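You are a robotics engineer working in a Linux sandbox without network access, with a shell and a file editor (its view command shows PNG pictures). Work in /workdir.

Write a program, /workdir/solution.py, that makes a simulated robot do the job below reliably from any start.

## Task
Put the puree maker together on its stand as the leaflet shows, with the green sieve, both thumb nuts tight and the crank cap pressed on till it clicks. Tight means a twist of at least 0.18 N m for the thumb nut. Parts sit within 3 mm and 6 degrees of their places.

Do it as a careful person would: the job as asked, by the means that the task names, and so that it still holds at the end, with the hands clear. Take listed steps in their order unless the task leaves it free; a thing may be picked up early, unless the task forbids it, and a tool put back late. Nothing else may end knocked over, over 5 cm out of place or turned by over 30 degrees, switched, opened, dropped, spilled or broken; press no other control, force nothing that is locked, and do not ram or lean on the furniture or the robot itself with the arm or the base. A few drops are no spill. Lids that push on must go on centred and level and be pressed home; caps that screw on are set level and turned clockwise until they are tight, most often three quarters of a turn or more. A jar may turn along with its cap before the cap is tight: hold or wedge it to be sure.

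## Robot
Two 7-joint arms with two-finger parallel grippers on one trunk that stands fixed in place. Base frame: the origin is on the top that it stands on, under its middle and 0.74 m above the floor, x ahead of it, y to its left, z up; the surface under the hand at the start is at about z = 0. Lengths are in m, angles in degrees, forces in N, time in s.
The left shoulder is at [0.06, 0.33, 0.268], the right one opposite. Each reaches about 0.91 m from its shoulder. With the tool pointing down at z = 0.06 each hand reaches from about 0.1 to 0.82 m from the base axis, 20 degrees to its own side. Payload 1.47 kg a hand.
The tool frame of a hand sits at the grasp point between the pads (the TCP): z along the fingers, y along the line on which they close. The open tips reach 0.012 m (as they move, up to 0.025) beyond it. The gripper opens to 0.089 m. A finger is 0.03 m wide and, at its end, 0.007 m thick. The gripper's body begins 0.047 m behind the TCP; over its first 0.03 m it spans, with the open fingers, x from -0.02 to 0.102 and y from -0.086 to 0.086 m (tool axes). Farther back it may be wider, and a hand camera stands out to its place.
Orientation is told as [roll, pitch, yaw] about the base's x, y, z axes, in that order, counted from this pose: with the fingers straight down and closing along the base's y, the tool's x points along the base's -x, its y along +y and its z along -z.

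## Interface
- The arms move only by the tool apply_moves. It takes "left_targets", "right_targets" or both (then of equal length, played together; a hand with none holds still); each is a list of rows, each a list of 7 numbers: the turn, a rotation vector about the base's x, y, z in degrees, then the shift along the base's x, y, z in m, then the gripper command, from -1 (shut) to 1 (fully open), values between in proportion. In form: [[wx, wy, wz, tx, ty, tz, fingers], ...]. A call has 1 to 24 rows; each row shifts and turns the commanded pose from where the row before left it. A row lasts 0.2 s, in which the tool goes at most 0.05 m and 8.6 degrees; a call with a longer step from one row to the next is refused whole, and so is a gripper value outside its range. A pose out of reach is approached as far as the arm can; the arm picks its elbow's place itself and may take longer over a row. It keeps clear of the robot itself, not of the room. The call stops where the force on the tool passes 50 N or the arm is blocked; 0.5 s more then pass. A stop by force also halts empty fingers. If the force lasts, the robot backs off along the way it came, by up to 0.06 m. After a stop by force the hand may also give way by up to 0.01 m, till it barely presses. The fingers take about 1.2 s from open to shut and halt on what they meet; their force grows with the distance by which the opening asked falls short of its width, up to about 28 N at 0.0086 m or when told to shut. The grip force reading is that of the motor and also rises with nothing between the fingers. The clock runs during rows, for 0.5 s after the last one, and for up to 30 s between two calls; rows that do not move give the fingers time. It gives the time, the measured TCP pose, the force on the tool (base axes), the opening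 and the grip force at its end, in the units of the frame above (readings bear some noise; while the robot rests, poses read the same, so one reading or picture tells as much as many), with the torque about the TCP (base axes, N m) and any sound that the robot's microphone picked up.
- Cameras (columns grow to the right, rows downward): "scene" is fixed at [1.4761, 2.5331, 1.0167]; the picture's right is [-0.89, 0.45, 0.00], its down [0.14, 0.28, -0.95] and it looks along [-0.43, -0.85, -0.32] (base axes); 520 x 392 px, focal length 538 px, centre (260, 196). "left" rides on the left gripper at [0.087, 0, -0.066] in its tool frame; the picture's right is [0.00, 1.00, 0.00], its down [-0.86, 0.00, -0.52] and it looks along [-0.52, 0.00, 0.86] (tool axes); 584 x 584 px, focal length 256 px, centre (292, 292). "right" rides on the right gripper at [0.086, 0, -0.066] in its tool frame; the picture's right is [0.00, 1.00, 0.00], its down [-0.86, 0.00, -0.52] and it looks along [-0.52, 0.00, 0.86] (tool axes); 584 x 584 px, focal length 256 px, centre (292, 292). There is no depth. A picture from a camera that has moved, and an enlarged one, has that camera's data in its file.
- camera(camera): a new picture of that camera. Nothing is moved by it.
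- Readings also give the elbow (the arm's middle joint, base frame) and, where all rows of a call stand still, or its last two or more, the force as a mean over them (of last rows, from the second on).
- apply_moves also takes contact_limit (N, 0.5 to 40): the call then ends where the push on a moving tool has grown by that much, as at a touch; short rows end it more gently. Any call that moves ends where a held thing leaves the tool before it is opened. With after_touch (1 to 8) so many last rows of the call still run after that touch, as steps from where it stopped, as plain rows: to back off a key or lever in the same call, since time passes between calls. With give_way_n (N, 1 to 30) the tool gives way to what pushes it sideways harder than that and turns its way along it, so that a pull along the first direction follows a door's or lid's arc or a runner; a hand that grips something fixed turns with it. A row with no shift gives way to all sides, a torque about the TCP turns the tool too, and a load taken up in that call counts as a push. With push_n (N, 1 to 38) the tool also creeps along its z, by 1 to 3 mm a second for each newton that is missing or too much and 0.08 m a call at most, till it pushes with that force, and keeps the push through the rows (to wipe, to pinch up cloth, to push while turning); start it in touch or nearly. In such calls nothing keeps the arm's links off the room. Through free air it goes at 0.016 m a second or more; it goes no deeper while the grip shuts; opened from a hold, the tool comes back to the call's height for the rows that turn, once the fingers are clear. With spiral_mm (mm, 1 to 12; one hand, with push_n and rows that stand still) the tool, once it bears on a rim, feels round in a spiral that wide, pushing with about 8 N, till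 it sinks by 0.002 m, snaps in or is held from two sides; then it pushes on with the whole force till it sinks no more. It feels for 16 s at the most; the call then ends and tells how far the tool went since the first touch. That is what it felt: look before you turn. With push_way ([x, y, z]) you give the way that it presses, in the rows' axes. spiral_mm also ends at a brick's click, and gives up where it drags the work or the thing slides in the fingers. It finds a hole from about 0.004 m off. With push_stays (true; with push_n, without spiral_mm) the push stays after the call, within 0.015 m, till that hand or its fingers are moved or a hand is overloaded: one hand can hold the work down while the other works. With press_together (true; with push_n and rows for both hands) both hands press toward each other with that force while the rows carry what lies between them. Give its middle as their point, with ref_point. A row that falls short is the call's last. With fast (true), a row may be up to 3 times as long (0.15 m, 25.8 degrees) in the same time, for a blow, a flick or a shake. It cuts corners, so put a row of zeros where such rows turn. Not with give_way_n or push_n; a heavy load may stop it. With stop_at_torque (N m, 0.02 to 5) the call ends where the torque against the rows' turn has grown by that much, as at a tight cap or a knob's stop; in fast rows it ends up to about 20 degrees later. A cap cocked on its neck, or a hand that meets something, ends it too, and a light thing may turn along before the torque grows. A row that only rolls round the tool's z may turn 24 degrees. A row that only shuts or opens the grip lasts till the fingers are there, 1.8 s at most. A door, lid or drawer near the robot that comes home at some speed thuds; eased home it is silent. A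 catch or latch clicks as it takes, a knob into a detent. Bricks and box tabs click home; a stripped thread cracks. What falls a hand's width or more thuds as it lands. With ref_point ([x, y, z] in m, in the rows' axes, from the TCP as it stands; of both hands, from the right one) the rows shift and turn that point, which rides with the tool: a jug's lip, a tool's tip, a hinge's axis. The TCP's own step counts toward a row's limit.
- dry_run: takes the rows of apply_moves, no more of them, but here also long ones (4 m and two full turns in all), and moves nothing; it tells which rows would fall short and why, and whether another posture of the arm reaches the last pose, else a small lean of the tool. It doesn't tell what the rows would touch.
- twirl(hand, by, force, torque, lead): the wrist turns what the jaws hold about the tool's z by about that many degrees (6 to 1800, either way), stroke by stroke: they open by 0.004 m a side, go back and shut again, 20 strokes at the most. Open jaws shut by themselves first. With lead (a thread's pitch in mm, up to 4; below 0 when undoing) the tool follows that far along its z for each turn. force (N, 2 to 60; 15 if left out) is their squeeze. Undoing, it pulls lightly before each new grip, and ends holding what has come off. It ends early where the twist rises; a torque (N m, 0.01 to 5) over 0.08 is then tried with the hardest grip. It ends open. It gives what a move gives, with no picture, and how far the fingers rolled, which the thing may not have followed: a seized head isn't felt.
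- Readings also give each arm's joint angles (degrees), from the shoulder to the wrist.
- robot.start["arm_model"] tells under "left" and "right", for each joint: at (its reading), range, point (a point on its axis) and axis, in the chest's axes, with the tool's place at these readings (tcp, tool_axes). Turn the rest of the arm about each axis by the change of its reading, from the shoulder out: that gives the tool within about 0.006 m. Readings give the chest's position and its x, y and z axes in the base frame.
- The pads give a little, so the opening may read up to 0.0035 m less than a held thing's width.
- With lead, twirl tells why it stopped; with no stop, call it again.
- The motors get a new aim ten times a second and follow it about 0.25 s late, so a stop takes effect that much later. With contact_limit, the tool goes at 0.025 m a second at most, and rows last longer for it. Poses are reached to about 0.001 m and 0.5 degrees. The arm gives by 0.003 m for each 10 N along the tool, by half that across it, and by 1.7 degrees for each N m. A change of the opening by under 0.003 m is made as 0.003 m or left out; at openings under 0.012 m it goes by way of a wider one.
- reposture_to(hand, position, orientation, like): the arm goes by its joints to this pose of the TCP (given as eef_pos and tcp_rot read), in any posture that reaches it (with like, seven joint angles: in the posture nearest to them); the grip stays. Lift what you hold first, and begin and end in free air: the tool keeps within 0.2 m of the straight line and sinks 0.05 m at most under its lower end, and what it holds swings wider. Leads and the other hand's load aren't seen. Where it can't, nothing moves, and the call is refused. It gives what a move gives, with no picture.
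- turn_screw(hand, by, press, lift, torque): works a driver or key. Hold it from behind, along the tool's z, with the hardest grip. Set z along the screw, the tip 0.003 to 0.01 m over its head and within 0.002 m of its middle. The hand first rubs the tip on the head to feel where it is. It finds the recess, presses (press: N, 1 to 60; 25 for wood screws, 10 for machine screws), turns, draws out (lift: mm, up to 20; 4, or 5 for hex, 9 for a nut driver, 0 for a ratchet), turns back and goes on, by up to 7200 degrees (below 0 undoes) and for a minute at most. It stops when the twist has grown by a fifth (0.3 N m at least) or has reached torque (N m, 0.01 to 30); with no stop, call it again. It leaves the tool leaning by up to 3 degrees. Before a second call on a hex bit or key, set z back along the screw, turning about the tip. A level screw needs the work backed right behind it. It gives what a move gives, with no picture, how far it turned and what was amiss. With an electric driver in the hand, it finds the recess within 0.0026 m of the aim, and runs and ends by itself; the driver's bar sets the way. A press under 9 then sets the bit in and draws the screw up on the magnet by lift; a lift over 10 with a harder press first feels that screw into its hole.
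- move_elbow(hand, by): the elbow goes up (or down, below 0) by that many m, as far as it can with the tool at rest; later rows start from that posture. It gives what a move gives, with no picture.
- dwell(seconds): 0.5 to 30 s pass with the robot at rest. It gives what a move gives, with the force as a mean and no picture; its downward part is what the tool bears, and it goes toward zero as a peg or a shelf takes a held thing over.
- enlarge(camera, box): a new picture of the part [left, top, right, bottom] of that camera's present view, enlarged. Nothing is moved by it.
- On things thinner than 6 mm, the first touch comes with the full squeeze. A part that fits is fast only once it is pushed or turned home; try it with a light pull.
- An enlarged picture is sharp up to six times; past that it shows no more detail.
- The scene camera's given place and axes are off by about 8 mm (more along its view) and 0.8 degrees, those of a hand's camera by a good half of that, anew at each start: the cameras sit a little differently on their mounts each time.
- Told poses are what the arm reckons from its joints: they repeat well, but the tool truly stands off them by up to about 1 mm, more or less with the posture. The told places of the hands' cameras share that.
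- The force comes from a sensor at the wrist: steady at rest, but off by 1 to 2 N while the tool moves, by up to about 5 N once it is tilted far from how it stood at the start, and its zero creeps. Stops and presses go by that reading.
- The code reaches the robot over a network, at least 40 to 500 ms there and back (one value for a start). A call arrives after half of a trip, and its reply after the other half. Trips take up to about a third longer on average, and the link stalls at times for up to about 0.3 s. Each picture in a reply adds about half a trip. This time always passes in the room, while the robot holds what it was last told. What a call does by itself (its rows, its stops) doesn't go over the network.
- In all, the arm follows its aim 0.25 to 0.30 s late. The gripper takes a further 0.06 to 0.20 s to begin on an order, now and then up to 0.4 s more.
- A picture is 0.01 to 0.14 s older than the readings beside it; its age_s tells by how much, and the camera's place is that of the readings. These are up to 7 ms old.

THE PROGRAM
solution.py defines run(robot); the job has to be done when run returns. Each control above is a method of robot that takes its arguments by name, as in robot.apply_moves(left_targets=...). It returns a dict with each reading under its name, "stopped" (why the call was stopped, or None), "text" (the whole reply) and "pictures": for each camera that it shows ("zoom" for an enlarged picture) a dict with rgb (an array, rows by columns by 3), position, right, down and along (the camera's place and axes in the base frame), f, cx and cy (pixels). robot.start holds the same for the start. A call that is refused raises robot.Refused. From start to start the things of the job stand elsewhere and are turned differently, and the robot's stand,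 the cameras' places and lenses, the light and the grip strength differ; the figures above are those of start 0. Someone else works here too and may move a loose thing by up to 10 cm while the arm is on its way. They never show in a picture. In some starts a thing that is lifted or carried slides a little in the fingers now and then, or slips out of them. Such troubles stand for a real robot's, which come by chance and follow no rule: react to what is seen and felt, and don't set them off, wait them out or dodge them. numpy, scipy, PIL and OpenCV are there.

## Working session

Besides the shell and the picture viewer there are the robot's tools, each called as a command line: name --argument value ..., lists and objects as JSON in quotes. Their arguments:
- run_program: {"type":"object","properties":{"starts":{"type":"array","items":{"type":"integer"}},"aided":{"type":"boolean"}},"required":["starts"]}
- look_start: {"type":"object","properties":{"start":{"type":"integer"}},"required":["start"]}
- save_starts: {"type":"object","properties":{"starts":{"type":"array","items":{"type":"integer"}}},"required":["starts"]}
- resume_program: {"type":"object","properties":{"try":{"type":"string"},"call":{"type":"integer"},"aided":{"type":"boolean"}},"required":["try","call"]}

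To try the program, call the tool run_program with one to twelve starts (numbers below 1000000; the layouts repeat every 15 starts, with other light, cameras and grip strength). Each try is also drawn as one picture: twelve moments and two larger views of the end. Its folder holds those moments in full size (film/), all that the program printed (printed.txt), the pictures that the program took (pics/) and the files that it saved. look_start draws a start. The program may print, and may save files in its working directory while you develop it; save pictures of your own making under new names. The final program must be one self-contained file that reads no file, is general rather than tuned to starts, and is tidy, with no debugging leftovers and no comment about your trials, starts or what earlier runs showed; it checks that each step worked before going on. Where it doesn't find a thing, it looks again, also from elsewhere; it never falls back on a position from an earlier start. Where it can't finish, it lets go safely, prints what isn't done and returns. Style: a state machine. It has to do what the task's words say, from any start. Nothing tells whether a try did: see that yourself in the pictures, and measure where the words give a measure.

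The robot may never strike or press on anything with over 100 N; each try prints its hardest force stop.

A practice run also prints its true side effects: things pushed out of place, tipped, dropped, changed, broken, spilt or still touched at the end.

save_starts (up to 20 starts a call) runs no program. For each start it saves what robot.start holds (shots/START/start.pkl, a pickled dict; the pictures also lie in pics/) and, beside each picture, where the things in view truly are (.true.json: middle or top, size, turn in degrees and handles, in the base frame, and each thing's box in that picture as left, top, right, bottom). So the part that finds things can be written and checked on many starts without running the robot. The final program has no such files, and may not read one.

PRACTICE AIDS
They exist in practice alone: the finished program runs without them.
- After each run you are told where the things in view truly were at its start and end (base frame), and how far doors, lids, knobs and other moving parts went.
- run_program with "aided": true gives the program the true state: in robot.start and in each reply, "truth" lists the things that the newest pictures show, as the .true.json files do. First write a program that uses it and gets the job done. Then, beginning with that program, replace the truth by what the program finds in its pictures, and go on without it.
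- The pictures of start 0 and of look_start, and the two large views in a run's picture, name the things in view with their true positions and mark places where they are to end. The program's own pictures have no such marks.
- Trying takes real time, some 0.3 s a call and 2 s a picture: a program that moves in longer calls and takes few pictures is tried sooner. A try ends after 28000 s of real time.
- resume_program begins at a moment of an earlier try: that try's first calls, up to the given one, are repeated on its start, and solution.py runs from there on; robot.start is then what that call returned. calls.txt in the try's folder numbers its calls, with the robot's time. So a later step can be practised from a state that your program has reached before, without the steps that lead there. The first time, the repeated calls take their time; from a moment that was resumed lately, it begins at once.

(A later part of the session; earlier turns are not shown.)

```bash
cd /workdir; cat src/h_job.py | head -520
```

```text
# ---------------------------------------------------------------- the job

IN_HAND = (0.0007, 0.0005, 0.0004, 0.006, 0.012, 0.008, 0.03)
SLID = (0.0008, 0.0005, 0.0015, 0.008, 0.03, 0.01, 0.03)
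ON_STAND = (0.002, 0.002, 0.001, 0.01, 0.01, 0.05)
FINE = (0.004, 0.002, 0.001, 0.0005)
LEAST_QUALITY = {PADDLE: 0.3, BAR: 0.4}  # On the stand, other parts hide or match many of their edges.
RIM_HELD, PLAY = (BOWL, HOPPER), 3  # These sit so many times less exactly in the fingers, and swing easily.
LOOKOUTS = list(product((0.2, 0.45), (-0.45, -0.15, 0.15, 0.45), (0, 180)))
NUT_TORQUE, THREAD_PITCH_MM, CAP_FORCE = 0.3, 1.25, 30
MOST_TRIES = 24


class Trouble(Exception):
    """A step cannot be finished."""


class Job:
    """The state machine: each state is a method that returns the next one, or None at the end."""

    def __init__(self, robot):
        self.robot, self.hands = robot, []
        self.hands += [Hand(robot, side, self.hands) for side in SIDES]
        self.scene = Scene([hand.arm.shoulder[:2] for hand in self.hands])
        self.todo = list(STEPS)
        self.hand = self.hands[1]
        self.views, self.set_aside = [], []
        self.plan = self.held = None
        self.tries = self.doubts = 0

    def run(self):
        state = self.survey
        try:
            while state:
                state = state()
        except (Trouble, self.robot.Refused) as trouble:
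            print(trouble)
            if self.held:
                self.let_go()
        self.park(self.hand)
        missing = [step.name for step in self.todo if step.yaws]
        print("Not done: " + ", ".join(missing) + "." if missing else "The puree maker is assembled.")

    @property
    def step(self):
        return self.todo[0]

    @property
    def thing(self):
        return self.scene[self.step.name]

    def count_try(self, what):
        self.tries += 1
        if self.tries > MOST_TRIES:
            raise Trouble(f"Too many tries at the {what}.")

    # Getting about

    def rise(self, hand):
        """Bring a hand high above the table, sideways too if the other arm is in the way."""
        if hand.pose.p[2] < ALOFT - 0.01:
            shifts = np.concatenate([[0 * UP], *(disc(radius, 0.0, sides=8) for radius in (0.05, 0.1))])
            goals = [aloft(hand, hand.pose).shifted(shift) for shift in shifts]
            hand.move(next(filter(hand.can_follow, goals), goals[0]))

    def park(self, hand):
        self.rise(hand)
        return hand.reposture(PARKED[hand.side])

    def travel(self, hand, q):
        """Bring a hand to a posture high above the table, with the other one out of the way."""
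        if self.hand is not hand:
            self.park(self.hand)
        self.hand = hand
        self.rise(hand)
        return hand.reposture(q) or self.park(hand) and hand.reposture(q)

    def lookouts(self, near):
        """Views of the table from all over it, those close to a point first."""
        for x, y, yaw in sorted(LOOKOUTS, key=lambda spot: norm(spot[:2] - near[:2])):
            q, _, hand = min(((*posture_for(hand, tool_at((x, y, ALOFT), rad(yaw))), hand) for hand in self.hands),
                             key=lambda choice: choice[1] + (choice[2] is not self.hand))
            if q is not None and self.travel(hand, q):
                yield hand.look()

    def let_go(self):
        """Lower a held part till it bears on something, open the fingers and draw back."""
        if self.held:
            lowest = (self.hand.pose @ self.held)(self.thing.shape.corners)[:, 2].min()
            self.hand.touch(self.hand.pose.shifted(-(lowest + 0.002) * UP))
        self.open_up()

    def open_up(self):
        self.held = None
        self.hand.set_opening(self.plan.grasp.opening)
        self.hand.move(backed(self.hand.pose, BACK_OFF))

    # Measuring

    @property
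    def gripping(self):
        return abs(self.hand.width - self.plan.grasp.width) < 0.003

    def measure(self, guess, *options):
        """The part's pose near a guess and the quality of that fit, from a close look."""
        shape = self.thing.shape
        return locate(shape, [self.hand.look(guess(shape.cloud))], guess, *options)

    def measure_held(self):
        """Find how the part sits in the fingers; it counts as slid only where that fits clearly better."""
        hand, shape = self.hand, self.thing.shape
        view = hand.look((hand.pose @ self.held)(shape.cloud))
        frame, pads = view.camera.inverse() @ hand.pose, Pose((0, 0, 0.015))
        down, play = unit(-hand.pose.R[2] * (1, 0, 1)), PLAY if shape in RIM_HELD else 1

        def attempt(spread, slide, swing, spin):
            def held(x):
                change = nudge(x[:6] + (*(slide * down), 0, swing, 0))
                return pads @ change @ pads.inverse() @ self.held @ spin @ Pose.level(0, 0, 0, x[6])

            x, quality = fit(shape, [view], lambda x, _: frame @ held(x), play * np.array(spread), FINE)
            return quality - 4 * abs(slide + x[2]) - 0.2 * abs(swing + x[4]), held(x)

        found = [(0.35, self.held)] + [attempt(IN_HAND, 0, 0, spin) for spin in shape.spins]
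        if max(score for score, _ in found) < 0.7:
            swings = rad([0, -7, 7, -14, 14] if shape in (BAR, CRANK, *RIM_HELD) else [0])
            starts = product(np.arange(0, 0.016, 0.003), swings, shape.spins)
            found += [(score - 0.12, held) for score, held in (attempt(SLID, *start) for start in starts)]
        score, held = max(found, key=lambda item: item[0])
        note("  held", hand.width, score, (held.p - self.held.p) * 1000, deg(rotvec(held.R @ self.held.R.T)), len(found))
        self.held = held

    # States: getting to know the table

    def survey(self):
        """Look over the table with both hands and find the stand and the leaflet."""
        scene, self.views = self.scene, []
        self.count_try("stand")
        for hand in self.hands:
            hand.grip = 1.0
            hand.move(hand.pose.at_height(0.42))
        for hand in self.hands:
            views = [hand.look() for way in (60, 5, -50)
                     if self.travel(hand, rad([way * SIDES[hand.side], -55, 0, 133, 0, 71, 0]))]
            hand.balance(views)
            self.views += views
        more = self.lookouts(np.array([0.3, 0]))
        while not scene.find_stand(self.views):
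            self.views.append(next(more, None))
            if self.views[-1] is None:
                raise Trouble("The stand and its leaflet were not found.")
        return self.calibrate

    def calibrate(self):
        """Fit each camera's mount, and the stand as that arm sees it, from views all round."""
        scene, stand = self.scene, self.scene.stand
        for hand in self.hands[::-1]:
            out = stand.pose.p - hand.arm.shoulder
            poses = [tool_at(stand.pose.p + z * UP, np.arctan2(out[1], out[0]) + np.pi + rad(way))
                     for way, z in ((-120, 0.34), (-120, 0.3), (-40, 0.21), (40, 0.3), (120, 0.21))]
            q, _ = posture_for(hand, poses[0])
            if q is None or not self.travel(hand, q):
                return self.survey
            views = []
            for pose in poses[1:]:
                hand.move(pose)
                views.append(hand.look(stand.pose(STAND.cloud), 0.02))
            guess = scene.search(stand, views[:1], [views[0].open_table()], stand.pose.p, 0.03) or stand.pose
            guess = Pose.level(*guess.p[:2], 0, stand.pose.yaw + wrap(guess.yaw - stand.pose.yaw, np.pi))
            x, quality = fit(
                STAND, views, lambda x, view: (view.told @ nudge(x)).inverse() @ guess @ Pose.level(*x[6:8], 0, x[8]),
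                [0.004] * 3 + [0.008] * 3 + [0.01, 0.01, 0.03], (0.016, 0.012, 0.008, 0.004, 0.002, 0.001, 0.001))
            note("cal", hand.side, x[:6] * 1000, (guess @ Pose.level(*x[6:8], 0, x[8])).p * 1000, deg(guess.yaw + x[8]), quality)
            if quality < 0.55:
                return self.survey
            hand.mount, hand.stand = nudge(x), guess @ Pose.level(*x[6:8], 0, x[8])
            stand.pose = hand.stand
        scene.update(self.views)
        self.todo[:0], self.tries = early_steps(scene, self.hands), 0
        note("missing", [t.name for t in scene.things if t.pose is None], "early", [s.name for s in self.todo if not s.yaws])
        return self.approach

    def search(self):
        """Look for the part anew, from above where the hand is and then from other places."""
        self.thing.pose = self.thing.rest = None
        self.rise(self.hand)
        for view in chain([self.hand.look()], self.lookouts(self.hand.pose.p)):
            self.scene.update([view])
            note("  search", self.thing.pose and self.thing.pose.p)
            if self.thing.pose:
                return self.examine
        raise Trouble(f"The {self.step.name} was not found.")

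    def examine(self):
        """Look closely from several sides to tell which way up the part lies, or that it is something else."""
        thing, shape = self.thing, self.thing.shape
        self.count_try(thing.name)
        views = [hand.look(thing.cloud, 0.035) for hand, q in viewpoints(thing, self.scene, self.hands)
                 if self.travel(hand, q)]
        if not views:
            raise Trouble(f"The {thing.name} lies out of reach.")
        score, pose, rest = match(shape, shape.rests, views, [view.open_table() for view in views],
                                  thing.middle, 0.025, shape.cell / 2)
        note("  EXAMINE", len(views), score, rest.tip, rest.roll, pose.p, deg(pose.yaw))
        if score < 0.55:
            thing.false_spots.append(thing.cloud)
            return self.search
        thing.pose, thing.rest = pose, rest
        if not rest.tip:
            refined, quality = locate(shape, views, pose)
            thing.pose = refined if quality > 0.4 else pose
        return self.approach

    # States: fetching a part

    def approach(self):
        """Go to above the part and look whether it and its neighbours still lie as planned for."""
        self.count_try(self.step.name)
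        if self.thing.pose is None:
            return self.search
        plan = Planner(self.step, self.scene, self.hands).best()
        if plan is None:
            return self.make_room
        self.plan, hand = plan, plan.hand
        if not (hand is self.hand and abs(hand.q - plan.stage).max() < rad(12) or self.travel(hand, plan.stage)):
            return self.shun(plan.pick)
        hand.set_opening(plan.grasp.opening)
        note(self.step.name.upper(), hand.side, "cost", plan.cost, "FALLEN", deg(plan.goal.tilt), deg(plan.pick).round().astype(int), deg(plan.place).round().astype(int)) if self.thing.rest.tip else None
        if self.thing.rest.tip:
            return self.turn_up
        moved = self.scene.update([hand.look()])
        note(self.step.name.upper(), hand.side, "cost", plan.cost, "aside" * plan.aside, int(plan.grasp.cost * 10), deg(plan.pick).round().astype(int), deg(plan.place).round().astype(int), ["MOVED " + t.name for t in moved])
        return self.approach if moved else self.rehearse

    def make_room(self):
        """No grasp fits the part: first set aside a neighbour, each at most once, else look at it again."""
        def gap(step):
            other = self.scene[step.name]
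            if other is self.thing or other.pose is None or other.mounted or other in self.set_aside:
                return np.inf
            return norm(other.cloud - self.thing.middle).min()

        for step in sorted(STEPS, key=gap):
            aside = replace(step, yaws=())
            if gap(step) < 0.1 and Planner(aside, self.scene, self.hands).best():
                note("  ROOM", step.name, gap(step))
                self.set_aside.append(self.scene[step.name])
                self.todo.insert(0, aside)
                return self.approach
        return self.search if self.step.yaws else self.next_step

    def shun(self, posture):
        """Try again, if possible in another way."""
        note("  shun", "pick" if posture is self.plan.pick else "place")
        self.plan.hand.shunned.append(posture)
        return self.approach

    def route(self, start, held, lead=()):
        """A way for the held part to above its goal that the arm can follow, and leave again; else None."""
        hand, plan = self.hand, self.plan
        down = plan.goal @ held.inverse()
        end, out = down.shifted((self.entry + 0.012) * UP), backed(down, BACK_OFF)
        paths = carry_paths(plan, start, end, held, self.thing.shape, self.scene.obstacles(but=self.thing))
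        return next((path for path in paths if hand.can_follow(*lead, *path, down, out, aloft(hand, out))), None)

    def rehearse(self):
        """Make sure that the arm can go the whole way before it takes the part."""
        plan = self.plan
        tool = self.thing.pose @ plan.grasp.tool
        lead = backed(tool, HOVER), tool, tool.shifted(LIFT * UP)
        if not self.hand.can_follow(*lead, tool.shifted(0.1 * UP)):
            return self.shun(plan.pick)
        return self.grasp if self.route(lead[-1], plan.grasp.tool.inverse(), lead) else self.shun(plan.place)

    def descend(self, tool):
        """Go down round a part, feeling for anything in the way; True if the hand got there."""
        hand = self.hand
        if any(hand.touch(backed(tool, distance)) for distance in (0.01, 0.0)) or not hand.near(tool, 0.003, 2):
            note("  blocked", tool.inverse()(hand.pose.p) * 1000, deg(rotvec(hand.pose.R @ tool.R.T)), hand.force)
            hand.shunned.append(self.plan.pick)
            return False
        return True

    def turn_up(self):
        """Take a fallen part, turn it high above the table, set it down, and see how it lies then."""
        hand, plan = self.hand, self.plan
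        tool, goal = self.thing.pose @ plan.grasp.tool, plan.goal @ plan.grasp.tool
        over, cost = posture_for(hand, aloft(hand, goal).shifted(0.04 * UP), plan.place)
        if cost > 20:
            return self.shun(plan.place)
        if not (hand.can_follow(backed(tool, HOVER), tool, aloft(hand, tool)) and hand.move(backed(tool, HOVER))):
            return self.shun(plan.pick)
        if self.descend(tool):
            hand.set_opening(0)
            note("  TURN", hand.width)
        if self.gripping:
            self.held = plan.grasp.tool.inverse()
            for q, down in ((over, goal), (plan.stage, tool)):
                if (self.travel(hand, q) and hand.can_follow(down, backed(down, BACK_OFF))
                        and hand.move(down.shifted(0.1 * UP)) and hand.move(down.shifted(LIFT * UP), step=0.02)):
                    break
                hand.shunned.append(plan.place)
        self.let_go()
        return self.search

    def grasp(self):
        """Measure the part from close by, go down round it and close the fingers."""
        hand, thing, plan = self.hand, self.thing, self.plan
        tool = thing.pose @ plan.grasp.tool
        if not hand.move(backed(tool, HOVER)):
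            return self.shun(plan.pick)
        pose, quality = self.measure(thing.pose)
        note("  hover", (pose.p - thing.pose.p)[:2] * 1000, deg(wrap(pose.yaw - thing.pose.yaw)), quality)
        if quality < 0.4:
            self.doubts += 1
            return self.shun(plan.pick) if self.doubts % 2 else self.search
        thing.pose, tool = pose, pose @ plan.grasp.tool
        if self.descend(tool):
            found, quality = self.measure(pose, PLANAR, FINE)
            note("  down", (found.p - pose.p)[:2] * 1000, deg(wrap(found.yaw - pose.yaw)), quality)
            if quality > 0.35 and norm(found.p - pose.p) < 0.004:
                off_centre = tool.R[:, 1] * ((hand.pose.p - tool.p) @ tool.R[:, 1])
                self.held = hand.pose.inverse() @ pose.shifted(off_centre)
                hand.set_opening(0)
                if self.gripping:
                    return self.lift
                note("  missed", hand.width)
        self.open_up()
        return self.approach

    def lift(self):
        """Lift the part and see that it has come along."""
        self.hand.move(self.hand.pose.shifted(LIFT * UP), step=0.02)
        return self.carry if self.gripping else self.lost

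    def carry(self):
        """Bring the part to above its goal."""
        hand, plan = self.hand, self.plan
        self.measure_held()
        path = self.route(hand.pose, self.held)
        if path:
            hand.move(*path, step=0.03)
        note("  carried", path and hand.near(path[-1], 0.004, 2.5), path and (path[0] @ self.held).p[2], deg(hand.q - plan.place).round().astype(int))
        if not self.gripping:
            return self.lost
        return self.seat if path and hand.near(path[-1], 0.01, 5) else self.put_back

    def put_back(self):
        """Bring the part back to where it lay, to take it anew."""
        plan = self.plan
        note("  put back")
        if plan.goal is self.thing.pose:
            raise Trouble(f"The {self.step.name} cannot be brought back.")
        plan.hand.shunned.append(plan.place)
        self.plan = replace(plan, goal=self.thing.pose, aside=True, pick=self.hand.q, place=plan.pick)
        return self.carry

    def lost(self):
        """The part has left the fingers: feel for it at its place if it was right above that, else look for it."""
        hand, plan = self.hand, self.plan
        print(f"The {self.step.name} slipped out of the fingers.")
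        note("  LOST", hand.pose.p, hand.width)
        self.held = None
        hand.set_opening(plan.grasp.opening)
        above = norm((hand.pose.p - (plan.goal @ plan.grasp.tool).p)[:2]) < 0.01
        return self.retake if above and not plan.aside else self.search

    def retake(self):
        """Draw out a part that lies loose at its place, to put it on afresh."""
        hand, plan = self.hand, self.plan
        self.count_try(self.step.name)
        tool = plan.goal.shifted(self.step.rest * UP) @ plan.grasp.tool
        if hand.move(backed(tool, BACK_OFF)):
            hand.touch(tool)
            hand.set_opening(0)
        note("  RETAKE", tool.inverse()(hand.pose.p) * 1000, hand.width)
        if not self.gripping:
            self.open_up()
            return self.search
        self.held = plan.grasp.tool.inverse()
        hand.move(hand.pose.shifted((self.entry + 0.012) * UP), step=0.01)
        return self.put_back if self.gripping else self.lost

    # States: putting it on

    @property
    def entry(self):
        return 0.004 if self.plan.aside else self.step.entry

    def seat(self):
        """Lower the part onto its place, feeling round for the way in where it bears too soon."""
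        hand, plan, step = self.hand, self.plan, self.step
        rest, top = 0 if plan.aside else step.rest, hand.pose
        for _ in range(3):
            self.measure_held()
            tool = plan.goal @ self.held.inverse()
            hand.move(tool.shifted((self.entry + 0.01) * UP), step=0.02)
            hand.sound = None
            hand.touch(tool.shifted((rest - 0.003) * UP))
            note("  touch", (hand.pose.p - tool.p - rest * UP) * 1000, hand.force)
            if not self.gripping:
                return self.lost
            if plan.aside:
                return self.release
            if hand.pose.p[2] - tool.p[2] - rest > 0.002:
                hand.stay(4, push_n=10, spiral_mm=3, push_way=[0, 0, -1])
                hand.touch(hand.pose.at_height(min(hand.pose.p[2], tool.p[2] + rest - 0.003)))
                note("  SPIRAL", (hand.pose.p - tool.p - rest * UP) * 1000, hand.force)
            if hand.pose.p[2] - tool.p[2] - rest < 0.003:
                return {NUT: self.tighten, CAP: self.press}.get(self.thing.shape, self.release)
            hand.move(hand.pose.at_height(tool.p[2] + self.entry), top, step=0.01)
        return self.put_back if self.gripping else self.lost

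    def tighten(self):
        """Run the thumb nut down its stud until the twist is reached."""
        hand = self.hand
        self.held = None
        for _ in range(7):
            hand.call("twirl", hand=hand.side, by=1800, force=15, torque=NUT_TORQUE, lead=THREAD_PITCH_MM)
            note("  twirl", (hand.pose.p - (self.plan.goal @ self.plan.grasp.tool).p) * 1000, deg(hand.q[6]), hand.width, hand.force)
            if "rose to the torque" in (hand.reply["stopped"] or ""):
                return self.release
            if hand.width < 0.015:
                return self.lost
        self.open_up()
        raise Trouble(f"The {self.step.name} does not get tight.")

    def press(self):
        """Press the cap on till it clicks."""
        hand = self.hand
        tool = self.plan.goal @ self.held.inverse()
        hand.stay(12, push_n=CAP_FORCE, push_way=[0, 0, -1])
        note("  press", (hand.pose.p - tool.p) * 1000, hand.force)
        hand.move(hand.pose.shifted(0.0003 * max(hand.force[2], 0) * UP))
        if hand.sound:
            return self.release
        hand.move(hand.pose.at_height(tool.p[2] + self.entry + 0.012), step=0.01)
        self.count_try(self.step.name)
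        return self.seat if self.gripping else self.lost

    def release(self):
        """Let go, draw back and check that the part sits where it should, from further sides if need be."""
        hand, plan, thing = self.hand, self.plan, self.thing
        self.open_up()
        if plan.aside:
            found, quality = self.measure(plan.goal)
            thing.pose = found if quality > 0.4 else plan.goal
            return self.approach if self.step.yaws else self.next_step
        views = []
        for spin in rad([0, 70, -70]):
            pose = Pose(hand.pose.p, turn(2, spin) @ (plan.goal @ plan.grasp.tool).R)
            if spin and not (hand.can_follow(pose) and hand.move(pose)):
                continue
            views.append(hand.look(plan.goal(thing.shape.cloud)))
            found, quality = locate(thing.shape, views, plan.goal, ON_STAND, FINE)
            note("  check", plan.goal.inverse()(found.p) * 1000, deg(rotvec(plan.goal.R.T @ found.R)), quality)
            if quality > LEAST_QUALITY.get(thing.shape, 0.5) and norm(found.p - plan.goal.p) < 0.004:
                thing.pose, thing.mounted = plan.goal, True
                return self.next_step
        if thing.shape in (NUT, CAP):
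            raise Trouble(f"The {self.step.name} is fast, but not seen in its place.")
        return self.retake

    def next_step(self):
        self.todo.pop(0)
        self.tries = self.doubts = 0
        for hand in self.hands:
            hand.shunned.clear()
        if not self.todo:
            return None
        return self.examine if self.thing.rest.tip else self.approach


def run(robot):
    Job(robot).run()
```

```bash
cd /workdir; cat src/a_base.py src/c_shape.py src/f_hand.py
```

```text
"""Assemble the puree maker on its stand, in the order of the leaflet.

The hand cameras find the parts by colour and shape and measure them by fitting outline models.
Each camera is calibrated on the stand before its hand is used.  A state machine (class Job)
fetches one part after the other, seats it by sight and feel, and checks it before going on.
Lengths are in metres, angles in radians unless a name says otherwise.
"""
from copy import copy
from dataclasses import dataclass, field, replace
from functools import cached_property
from itertools import chain, product

import cv2
import numpy as np
from scipy.spatial import Delaunay, cKDTree
from scipy.spatial.transform import Rotation

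rad, deg = np.radians, np.degrees
UP = np.array([0.0, 0.0, 1.0])
TOOL_DOWN = np.diag([-1.0, 1.0, -1.0])


# ---------------------------------------------------------------- geometry

def norm(v):
    return np.linalg.norm(v, axis=-1)


def unit(v):
    return v / np.maximum(norm(v), 1e-12)[..., None]


def wrap(angle, period=2 * np.pi):
    return (angle + period / 2) % period - period / 2


def turn(axis, angle):
    """Rotation matrices about coordinate axis 0, 1 or 2, for one angle or an array of them."""
    angle = np.asarray(angle, float)
    i, j = (axis + 1) % 3, (axis + 2) % 3
    m = np.zeros(angle.shape + (3, 3))
    m[..., axis, axis] = 1
    m[..., i, i] = m[..., j, j] = np.cos(angle)
    m[..., j, i] = np.sin(angle)
    m[..., i, j] = -m[..., j, i]
    return m


def rotvec(matrix):
    return Rotation.from_matrix(matrix).as_rotvec()


def rotmat(vector):
    return cv2.Rodrigues(np.asarray(vector, float))[0]


class Pose:
    """A rigid transform: position p and rotation R."""

    def __init__(self, p=(0, 0, 0), R=None):
        self.p = np.array(p, float)
        self.R = np.eye(3) if R is None else np.array(R, float)

    @staticmethod
    def level(x, y, z=0.0, yaw=0.0):
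        return Pose((x, y, z), turn(2, yaw))

    def __matmul__(self, other):
        return Pose(self(other.p), self.R @ other.R)

    def __call__(self, points):
        return np.asarray(points) @ self.R.T + self.p

    def inverse(self):
        return Pose(-self.p @ self.R, self.R.T)

    def shifted(self, by):
        return Pose(self.p + by, self.R)

    def at_height(self, z):
        return Pose((self.p[0], self.p[1], z), self.R)

    def toward(self, other, share):
        return Pose(self.p + share * (other.p - self.p), rotmat(share * rotvec(other.R @ self.R.T)) @ self.R)

    @property
    def yaw(self):
        return np.arctan2(self.R[1, 0] - self.R[0, 1], self.R[0, 0] + self.R[1, 1])

    @property
    def tilt(self):
        return np.arccos(np.clip(self.R[2, 2], -1, 1))


def tool_at(position, yaw):
    """The tool pointing down, its camera looking in the direction yaw."""
    return Pose(position, turn(2, yaw) @ TOOL_DOWN)


# ---------------------------------------------------------------- shapes

FAR, ALL, NEAR = -1, 0, 1
# Colour weights under which a face is brighter than what lies around it.
YELLOW, GREEN, RED, WHITE = (0.5, 0.5, -1.2), (-1, 1, 0), (1, -1.2, 0), (0, 0, 1)
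STEEL, BLACK, PALE, BRIGHT = (-0.3, 0, 1), (-0.5, -0.5, 0), (1, 0, 0), (0.6, 0.6, 0)


def arc(radius, z, angles, x=0.0, y=0.0):
    return np.stack(np.broadcast_arrays(x + radius * np.cos(angles), y + radius * np.sin(angles), z), 1)


def disc(radius, z, x=0.0, y=0.0, sides=None):
    """A polygon whose sides touch the circle, the first of them facing +x."""
    sides = sides or 4 * int(np.clip(radius / 0.0012, 4, 18))
    return arc(radius / np.cos(np.pi / sides), z, (np.arange(sides) - 0.5) * 2 * np.pi / sides, x, y)


def hole(*args, **options):
    return disc(*args, **options)[::-1]


def slab(x0, x1, half_width, z, corner=0.0):
    quarter = np.linspace(0, np.pi / 2, 4 if corner else 1)
    w = half_width - corner
    centres = [(x1 - corner, w), (x0 + corner, w), (x0 + corner, -w), (x1 - corner, -w)]
    return np.concatenate([arc(corner, z, quarter + k * np.pi / 2, *c) for k, c in enumerate(centres)])


@dataclass
class Solid:
    """A convex prism under a counter-clockwise outline; a clockwise outline is a hole.

    Its top edge shows in the given tone on the side named by rim, its lower edge if foot is set.
    With a taper its foot is so many times as wide as its top; it is nowhere thicker than `thick`.
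    """
    top: np.ndarray
    low: float = 0.0
    tone: tuple = None
    rim: int = FAR
    foot: bool = False
    taper: float = 1.0
    thick: float = 1.0

    @property
    def filled(self):
        return cv2.contourArea(self.top[:, :2].astype(np.float32), oriented=True) > 0

    @cached_property
    def corners(self):
        middle = self.top.mean(0)
        foot = middle + self.taper * (self.top - middle)
        foot[:, 2] = np.maximum(self.low, self.top[:, 2] - self.thick)
        return np.r_[self.top, foot]

    def border(self):
        """Points along the outline and the outward normals there."""
        sides = np.roll(self.top, -1, 0) - self.top
        spacing = np.clip(norm(sides).sum() / 40, 0.001, 0.006)
        counts = np.maximum(1, np.round(norm(sides) / spacing)).astype(int)
        shares = np.concatenate([(np.arange(n) + 0.5) / n for n in counts])
        sides = np.repeat(sides, counts, 0)
        return np.repeat(self.top, counts, 0) + shares[:, None] * sides, unit(np.cross(sides, UP))

    def edges(self):
        """The edges that show: their points, outward normals and side."""
        points, normals = self.border()
        yield points, normals, self.rim
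        if self.foot:
            inset, drop = (1 - self.taper) * (points - self.top.mean(0)), points[:, 2:] - self.low
            yield points - inset - drop * UP, unit(normals - norm(inset)[:, None] / drop * UP), NEAR

    def covers(self, points):
        outline = (1000 * self.top[:, :2]).astype(np.float32)
        inside = [cv2.pointPolygonTest(outline, tuple(1000 * p[:2]), True) > -0.5 for p in points]
        return np.array(inside) & (points[:, 2] > self.low - 0.001) & (points[:, 2] < self.top[:, 2].max() + 0.001)


@dataclass(eq=False)
class Rest:
    """A way of lying on the table: rolled about the thing's own axis, then tipped over about y (degrees)."""
    tip: float
    roll: float
    pose: Pose


class Shape:
    """The model of a thing, made of solids.

    It is searched for by its colour on a map of the given level and cell size.
    Its form repeats after so many degrees, 0 if it is round.  Fits start from each of its spins (degrees).
    Besides standing upright it can lie as given in `falls`, by tip and roll.
    The outlines in `lines` are further edges to fit, and no part of its bulk.
    """

    def __init__(self, colour, level, cell, repeat, *solids, spins=(0,), falls=(), lines=()):
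        self.colour, self.level, self.cell, self.repeat = colour, level, cell, rad(repeat)
        self.spins = [Pose.level(0, 0, 0, spin) for spin in rad(spins)]
        self.solids = [solid for solid in solids if solid.filled]
        self.holes = [solid for solid in solids if not solid.filled]
        self.cloud = np.concatenate([solid.border()[0] for solid in self.solids])
        self.corners = np.concatenate([solid.corners for solid in self.solids])
        self.radius = norm(self.cloud[:, :2]).max()
        self.rests = [self.rest(*way) for way in ((0, 0), *falls)]
        edges = []
        for solid in (*solids, *lines):
            for line, normals, side in solid.edges() if solid.tone else ():
                free = np.ones(len(line), bool)
                for other in self.solids:
                    if other is not solid and solid.filled:
                        free &= ~other.covers(line)
                edges.append(np.c_[line, normals, np.tile((*solid.tone, side), (len(line), 1))][free])
        self.points, self.normals, self.tones, self.sides = np.split(np.concatenate(edges), [3, 6, 9], 1)

    def rest(self, tip, roll):
        R = turn(1, rad(tip)) @ turn(2, rad(roll))
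        points = self.corners @ R.T
        return Rest(tip, roll, Pose(-points.min(0) - np.ptp(points, axis=0) * (0.5, 0.5, 0), R))

    def yaws(self, rest, cell):
        """The directions in which it has to be tried on a map of that cell size."""
        period = 2 * np.pi if rest.tip % 180 else self.repeat
        return np.linspace(0, period, int(period * self.radius / (2.5 * cell)) + 1, False)

    def template(self, pose, eye, cell):
        """A kernel that answers to the thing's outline on a bare surround, as an eye sees it on the map."""
        def cells(points):
            rays = pose(points) - eye
            return (eye + rays * (self.level - eye[2]) / rays[:, 2:])[:, :2] / cell

        half = int(abs(cells(self.corners)).max()) + 6
        plan = np.zeros((2, 2 * half + 1, 2 * half + 1), np.uint8)
        mouths = [hole.top for hole in self.holes if (pose.inverse()(eye)[2] > 0) == (hole.top[0, 2] > 0)]
        for layer, outlines in zip(plan, ([solid.corners for solid in self.solids], mouths)):
            for outline in outlines:
                hull = cv2.convexHull(np.round(16 * (cells(outline) + half)).astype(np.int32))
                cv2.fillConvexPoly(layer, hull, 1, shift=4)
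        inside = (cv2.distanceTransform(plan[0], cv2.DIST_L2, 3) > 1.2) & (plan[1] == 0)
        away = cv2.distanceTransform(1 - plan[0], cv2.DIST_L2, 3)
        around = (away > 0.5) & (away < 4.5)
        return (inside / inside.sum() - around / around.sum()).astype(np.float32) / 2


POST, STUD_TIP = 0.085, 0.1428
ENDS = (-POST, POST)
LOBES = np.linspace(0, 2 * np.pi, 48, False)
BLADE = Pose(0.002 * UP, turn(0, rad(21)))(
    np.r_[arc(0.038, 0.0, rad(np.linspace(0, 72, 7))), [(0.008, 0.008, 0), (0.008, 0, 0)]])

STAND = Shape(
    "mint", 0.012, 0.005, 180,
    Solid(slab(-0.1148, 0.1148, 0.0648, 0.011, 0.025), 0, GREEN),
    Solid(disc(0.0422, 0.0176), 0.012, PALE), Solid(hole(0.038, 0.0176), 0.012, PALE),
    *(Solid(disc(0.0042, 0.0134, x, y), 0.012, (1, -1, 0), foot=True) for x in ENDS for y in (-0.042, 0.042)),
    *(Solid(disc(0.0074, 0.1117, x), 0.012, WHITE, NEAR) for x in ENDS),
    *(Solid(disc(0.004, STUD_TIP, x), 0.1117) for x in ENDS))
BOWL = Shape(
    "yellow", 0.045, 0.004, 0,
    Solid(disc(0.0497, 0.052), 0, YELLOW, foot=True, taper=0.724), Solid(hole(0.034, 0.003)),
    lines=[Solid(hole(0.047, 0.052), 0, BRIGHT)])
HOPPER = Shape(
    "light", 0.05, 0.004, 180,
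    Solid(disc(0.064, 0.05), 0, WHITE, foot=True, taper=0.698), Solid(hole(0.04, 0.003)),
    *(Solid(slab(x, x + 0.023, 0.011, 0.0497), 0.044, WHITE) for x in (-POST, POST - 0.023)),
    *(Solid(disc(0.013, 0.05, x), 0.044, WHITE, ALL) for x in ENDS),
    *(Solid(hole(0.0045, 0.05, x), 0.044, WHITE, ALL) for x in ENDS),
    spins=(0, -3, 3), lines=[Solid(hole(0.0612, 0.05), 0, WHITE), Solid(hole(0.035, 0.0), 0, WHITE, NEAR)])
SIEVE, COARSE_SIEVE = (
    Shape(colour, 0.003, 0.004, 0, Solid(disc(0.0408, 0.0027), 0.0003, tone, foot=True),
          Solid(disc(0.0065, 0.018)))
    for colour, tone in (("green", GREEN), ("red", RED)))
PADDLE = Shape(
    "dark", 0.012, 0.0025, 120,
    *(Solid(BLADE @ turn(2, rad(k)).T, 0, BLACK, ALL, thick=0.0025) for k in (0, 120, 240)),
    Solid(disc(0.012, 0.021)), Solid(disc(0.0055, 0.076), 0.021), Solid(disc(0.0027, 0.088), 0.076, STEEL, ALL),
    falls=[(111, 20)])
BAR = Shape(
    "light", 0.007, 0.0025, 180,
    Solid(slab(-POST, POST, 0.0076, 0.0067), 0, STEEL, ALL),
    Solid(disc(0.0123, 0.0158), 0, STEEL, ALL), Solid(hole(0.0063, 0.0158), 0, STEEL, ALL),
    *(Solid(disc(0.0114, 0.0073, x), 0, STEEL, ALL) for x in ENDS),
    *(Solid(hole(0.0045, 0.0073, x), 0, STEEL, ALL) for x in ENDS))
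NUT = Shape(
    "dark", 0.012, 0.002, 45,
    Solid(arc(0.0137 + 0.0006 * np.cos(8 * LOBES), 0.0162, LOBES), 0.006, BLACK, foot=True), Solid(disc(0.008, 0.006)),
    spins=(0, -15, 15), falls=[(90, 0), (180, 0)])
CRANK = Shape(
    "red", 0.012, 0.0025, 360,
    Solid(disc(0.012, 0.012), 0, RED, foot=True), Solid(hole(0.0051, 0.012, sides=6), 0, PALE, ALL),
    Solid(slab(0, 0.06, 0.008, 0.0068), 0.0008, RED, foot=True),
    Solid(disc(0.0098, 0.0375, 0.052), 0.007, RED), Solid(disc(0.005, 0.04, 0.052), 0.0375, taper=1.9),
    falls=[(90, 90), (90, -90), (154, 180)])
CAP = Shape(
    "light", 0.015, 0.002, 0,
    Solid(disc(0.0115, 0.0157), 0, STEEL, foot=True), Solid(disc(0.008, 0.019), 0.0157, taper=1.4),
    Solid(hole(0.005, 0.0)), falls=[(90, 0), (180, 0)])
CROCK = Shape("blue", 0.075, 0.005, 0, Solid(disc(0.073, 0.085), 0, STEEL))


# ---------------------------------------------------------------- the hands

FULL_OPENING = 0.089
CEILING = 0.305  # Nothing on the table stands nearly as high.
SIDES = {"left": 1, "right": -1}
# Parked, each hand is out at its side and the shoulder's housing points to the back.
PARKED = {"left": rad([-70, 0, 160, 85, 0, 95, 0]), "right": rad([-90, 0, 0, 85, 0, 95, 0])}


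class Hand:
    """One arm with its gripper and camera, its latest readings and sound, and the postures that did not work out."""

    def __init__(self, robot, side, team):
        self.robot, self.side, self.team = robot, side, team
        self.arm = Arm(robot.start["arm_model"][side], robot.start["chest position"])
        self.mount, self.gain, self.stand = Pose(), np.ones(3, np.float32), None
        self.shunned, self.sound = [], None
        self.read(robot.start)
        self.grip = min(1.0, 2 * self.width / FULL_OPENING - 1)
        self.first_picture = robot.start["pictures"][side]
        self.lens = self.pose.inverse() @ told_pose(self.first_picture)

    def read(self, reply):
        side = self.side
        turned = Rotation.from_euler("xyz", reply[side + "_tcp_rot"], degrees=True)
        self.pose = Pose(reply[side + "_eef_pos"], turned.as_matrix() @ TOOL_DOWN)
        self.q = rad(reply[side + "_joint angles"]) * self.arm.sign
        self.force, self.width = np.array(reply[side + "_contact_force"]), reply[side + "_width"]
        self.reply, self.sound = reply, reply.get("heard") or self.sound

    def call(self, control, **arguments):
        """Run a control of the robot; True unless it was stopped."""
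        self.read(getattr(self.robot, control)(**arguments))
        return not self.reply["stopped"]

    def rows(self, path, step):
        rows, here = [], self.pose
        for goal in path:
            shift, spin = goal.p - here.p, deg(rotvec(goal.R @ here.R.T))
            count = int(max(1, np.ceil(norm(shift) / step), np.ceil(norm(spin) / 8)))
            rows += [np.r_[spin / count, shift / count, self.grip].tolist()] * count
            here = goal
        return rows

    def play(self, rows, **options):
        return all(self.call("apply_moves", **{self.side + "_targets": rows[i:i + 24]}, **options)
                   for i in range(0, len(rows), 24))

    def move(self, *path, step=0.04, **options):
        """Follow a path of poses; True if the hand got to its end."""
        return self.play(self.rows(path, step), **options) and self.near(path[-1], 0.004, 2.5)

    def stay(self, count=1, **options):
        return self.play([[0, 0, 0, 0, 0, 0, self.grip]] * count, **options)

    def can_follow(self, *path):
        rows = [[*deg(rotvec(b.R @ a.R.T)).tolist(), *(b.p - a.p).tolist(), self.grip]
                for a, b in zip((self.pose, *path), path)]
        try:
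            return "fall short" not in self.robot.dry_run(**{self.side + "_targets": rows})["text"]
        except self.robot.Refused:
            return False

    def touch(self, goal, force=5):
        """Go slowly toward a pose; True if something was met on the way."""
        return not self.play(self.rows([goal], 0.04), contact_limit=force)

    def near(self, goal, distance, angle):
        return norm(goal.p - self.pose.p) < distance and norm(rotvec(goal.R @ self.pose.R.T)) < rad(angle)

    def set_opening(self, width):
        self.grip = float(np.clip(2 * width / FULL_OPENING - 1, -1, 1))
        self.stay()

    def reposture(self, q):
        """Go by the joints to a posture, by way of upright ones if the arm would dip; False if that fails."""
        def upright(q):
            return np.array([q[0], 0, q[2], rad(85), 0, rad(95), q[6]])

        def lowest(stops):
            return min(CEILING, *(self.arm.lowest(np.linspace(a, b, 25)) for a, b in zip(stops, stops[1:])))

        stops = max(([self.q, *vias, q] for vias in (
            [], [upright(q)], [upright(self.q)], [upright(self.q), upright(q)])), key=lowest)
        note("  reposture", self.side, len(stops), lowest(stops), deg(self.q).round(), deg(q).round()) if lowest(stops) < CEILING else None
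        return all(self.swing_to(stop) for stop in stops[1:])

    def swing_to(self, q):
        """Turn the joints evenly to a posture, in legs that keep the tool near a straight line."""
        track = self.arm.forward(np.linspace(self.q, q, 25))[2]
        legs = int(np.ceil(np.sqrt(norm(track - np.linspace(track[0], track[-1], 25)).max() / 0.1)))
        for via in np.linspace(self.q, q, legs + 1)[1:]:
            goal = self.arm.tool(via)
            try:
                if not self.call("reposture_to", hand=self.side, position=goal.p.tolist(),
                                 orientation=Rotation.from_matrix(goal.R @ TOOL_DOWN).as_euler("xyz", True).tolist(),
                                 like=deg(via * self.arm.sign).tolist()):
                    return False
            except self.robot.Refused:
                return False
        return True

    def balance(self, views):
        """Set the camera's colour gain by the wood of the table."""
        table = np.stack(np.meshgrid(np.arange(0.1, 0.5, 0.01), np.arange(-0.4, 0.4, 0.01), 0), -1).reshape(1, -1, 3)
        rgb = np.concatenate([view.sample(view.raw, view.project(table))[0] for view in views])
        self.gain = WOOD / np.median(rgb[(rgb[:, 0] > 1.08 * rgb[:, 1]) & (rgb[:, 1] > 1.08 * rgb[:, 2])], 0)

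    def frame(self, points, margin):
        """The square part of the camera's picture that shows the points."""
        picture = self.first_picture
        local = (self.pose @ self.lens @ self.mount).inverse()(points)
        scale, size = picture["f"] / np.maximum(local[:, 2:], 0.02), len(picture["rgb"])
        pixels = (picture["cx"], picture["cy"]) + scale * local[:, :2]
        low, high = (pixels - scale * margin).min(0).clip(0, size), (pixels + scale * margin).max(0).clip(0, size)
        width = int(np.clip((high - low).max(), size / 6 + 1, size))
        left, top = np.clip((low + high - width) / 2, 0, size - width).astype(int).tolist()
        return [left, top, left + width, top + width]

    def look(self, points=None, margin=0.008):
        """A view of the hand's camera, enlarged on the points if some are given."""
        if points is None:
            picture = self.robot.camera(camera=self.side)["pictures"][self.side]
        else:
            picture = self.robot.enlarge(camera=self.side, box=self.frame(points, margin))["pictures"]["zoom"]
        self.pose = told_pose(picture) @ self.lens.inverse()
        return View(picture, self, np.concatenate([hand.arm.limbs(hand.q) for hand in self.team]))
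```

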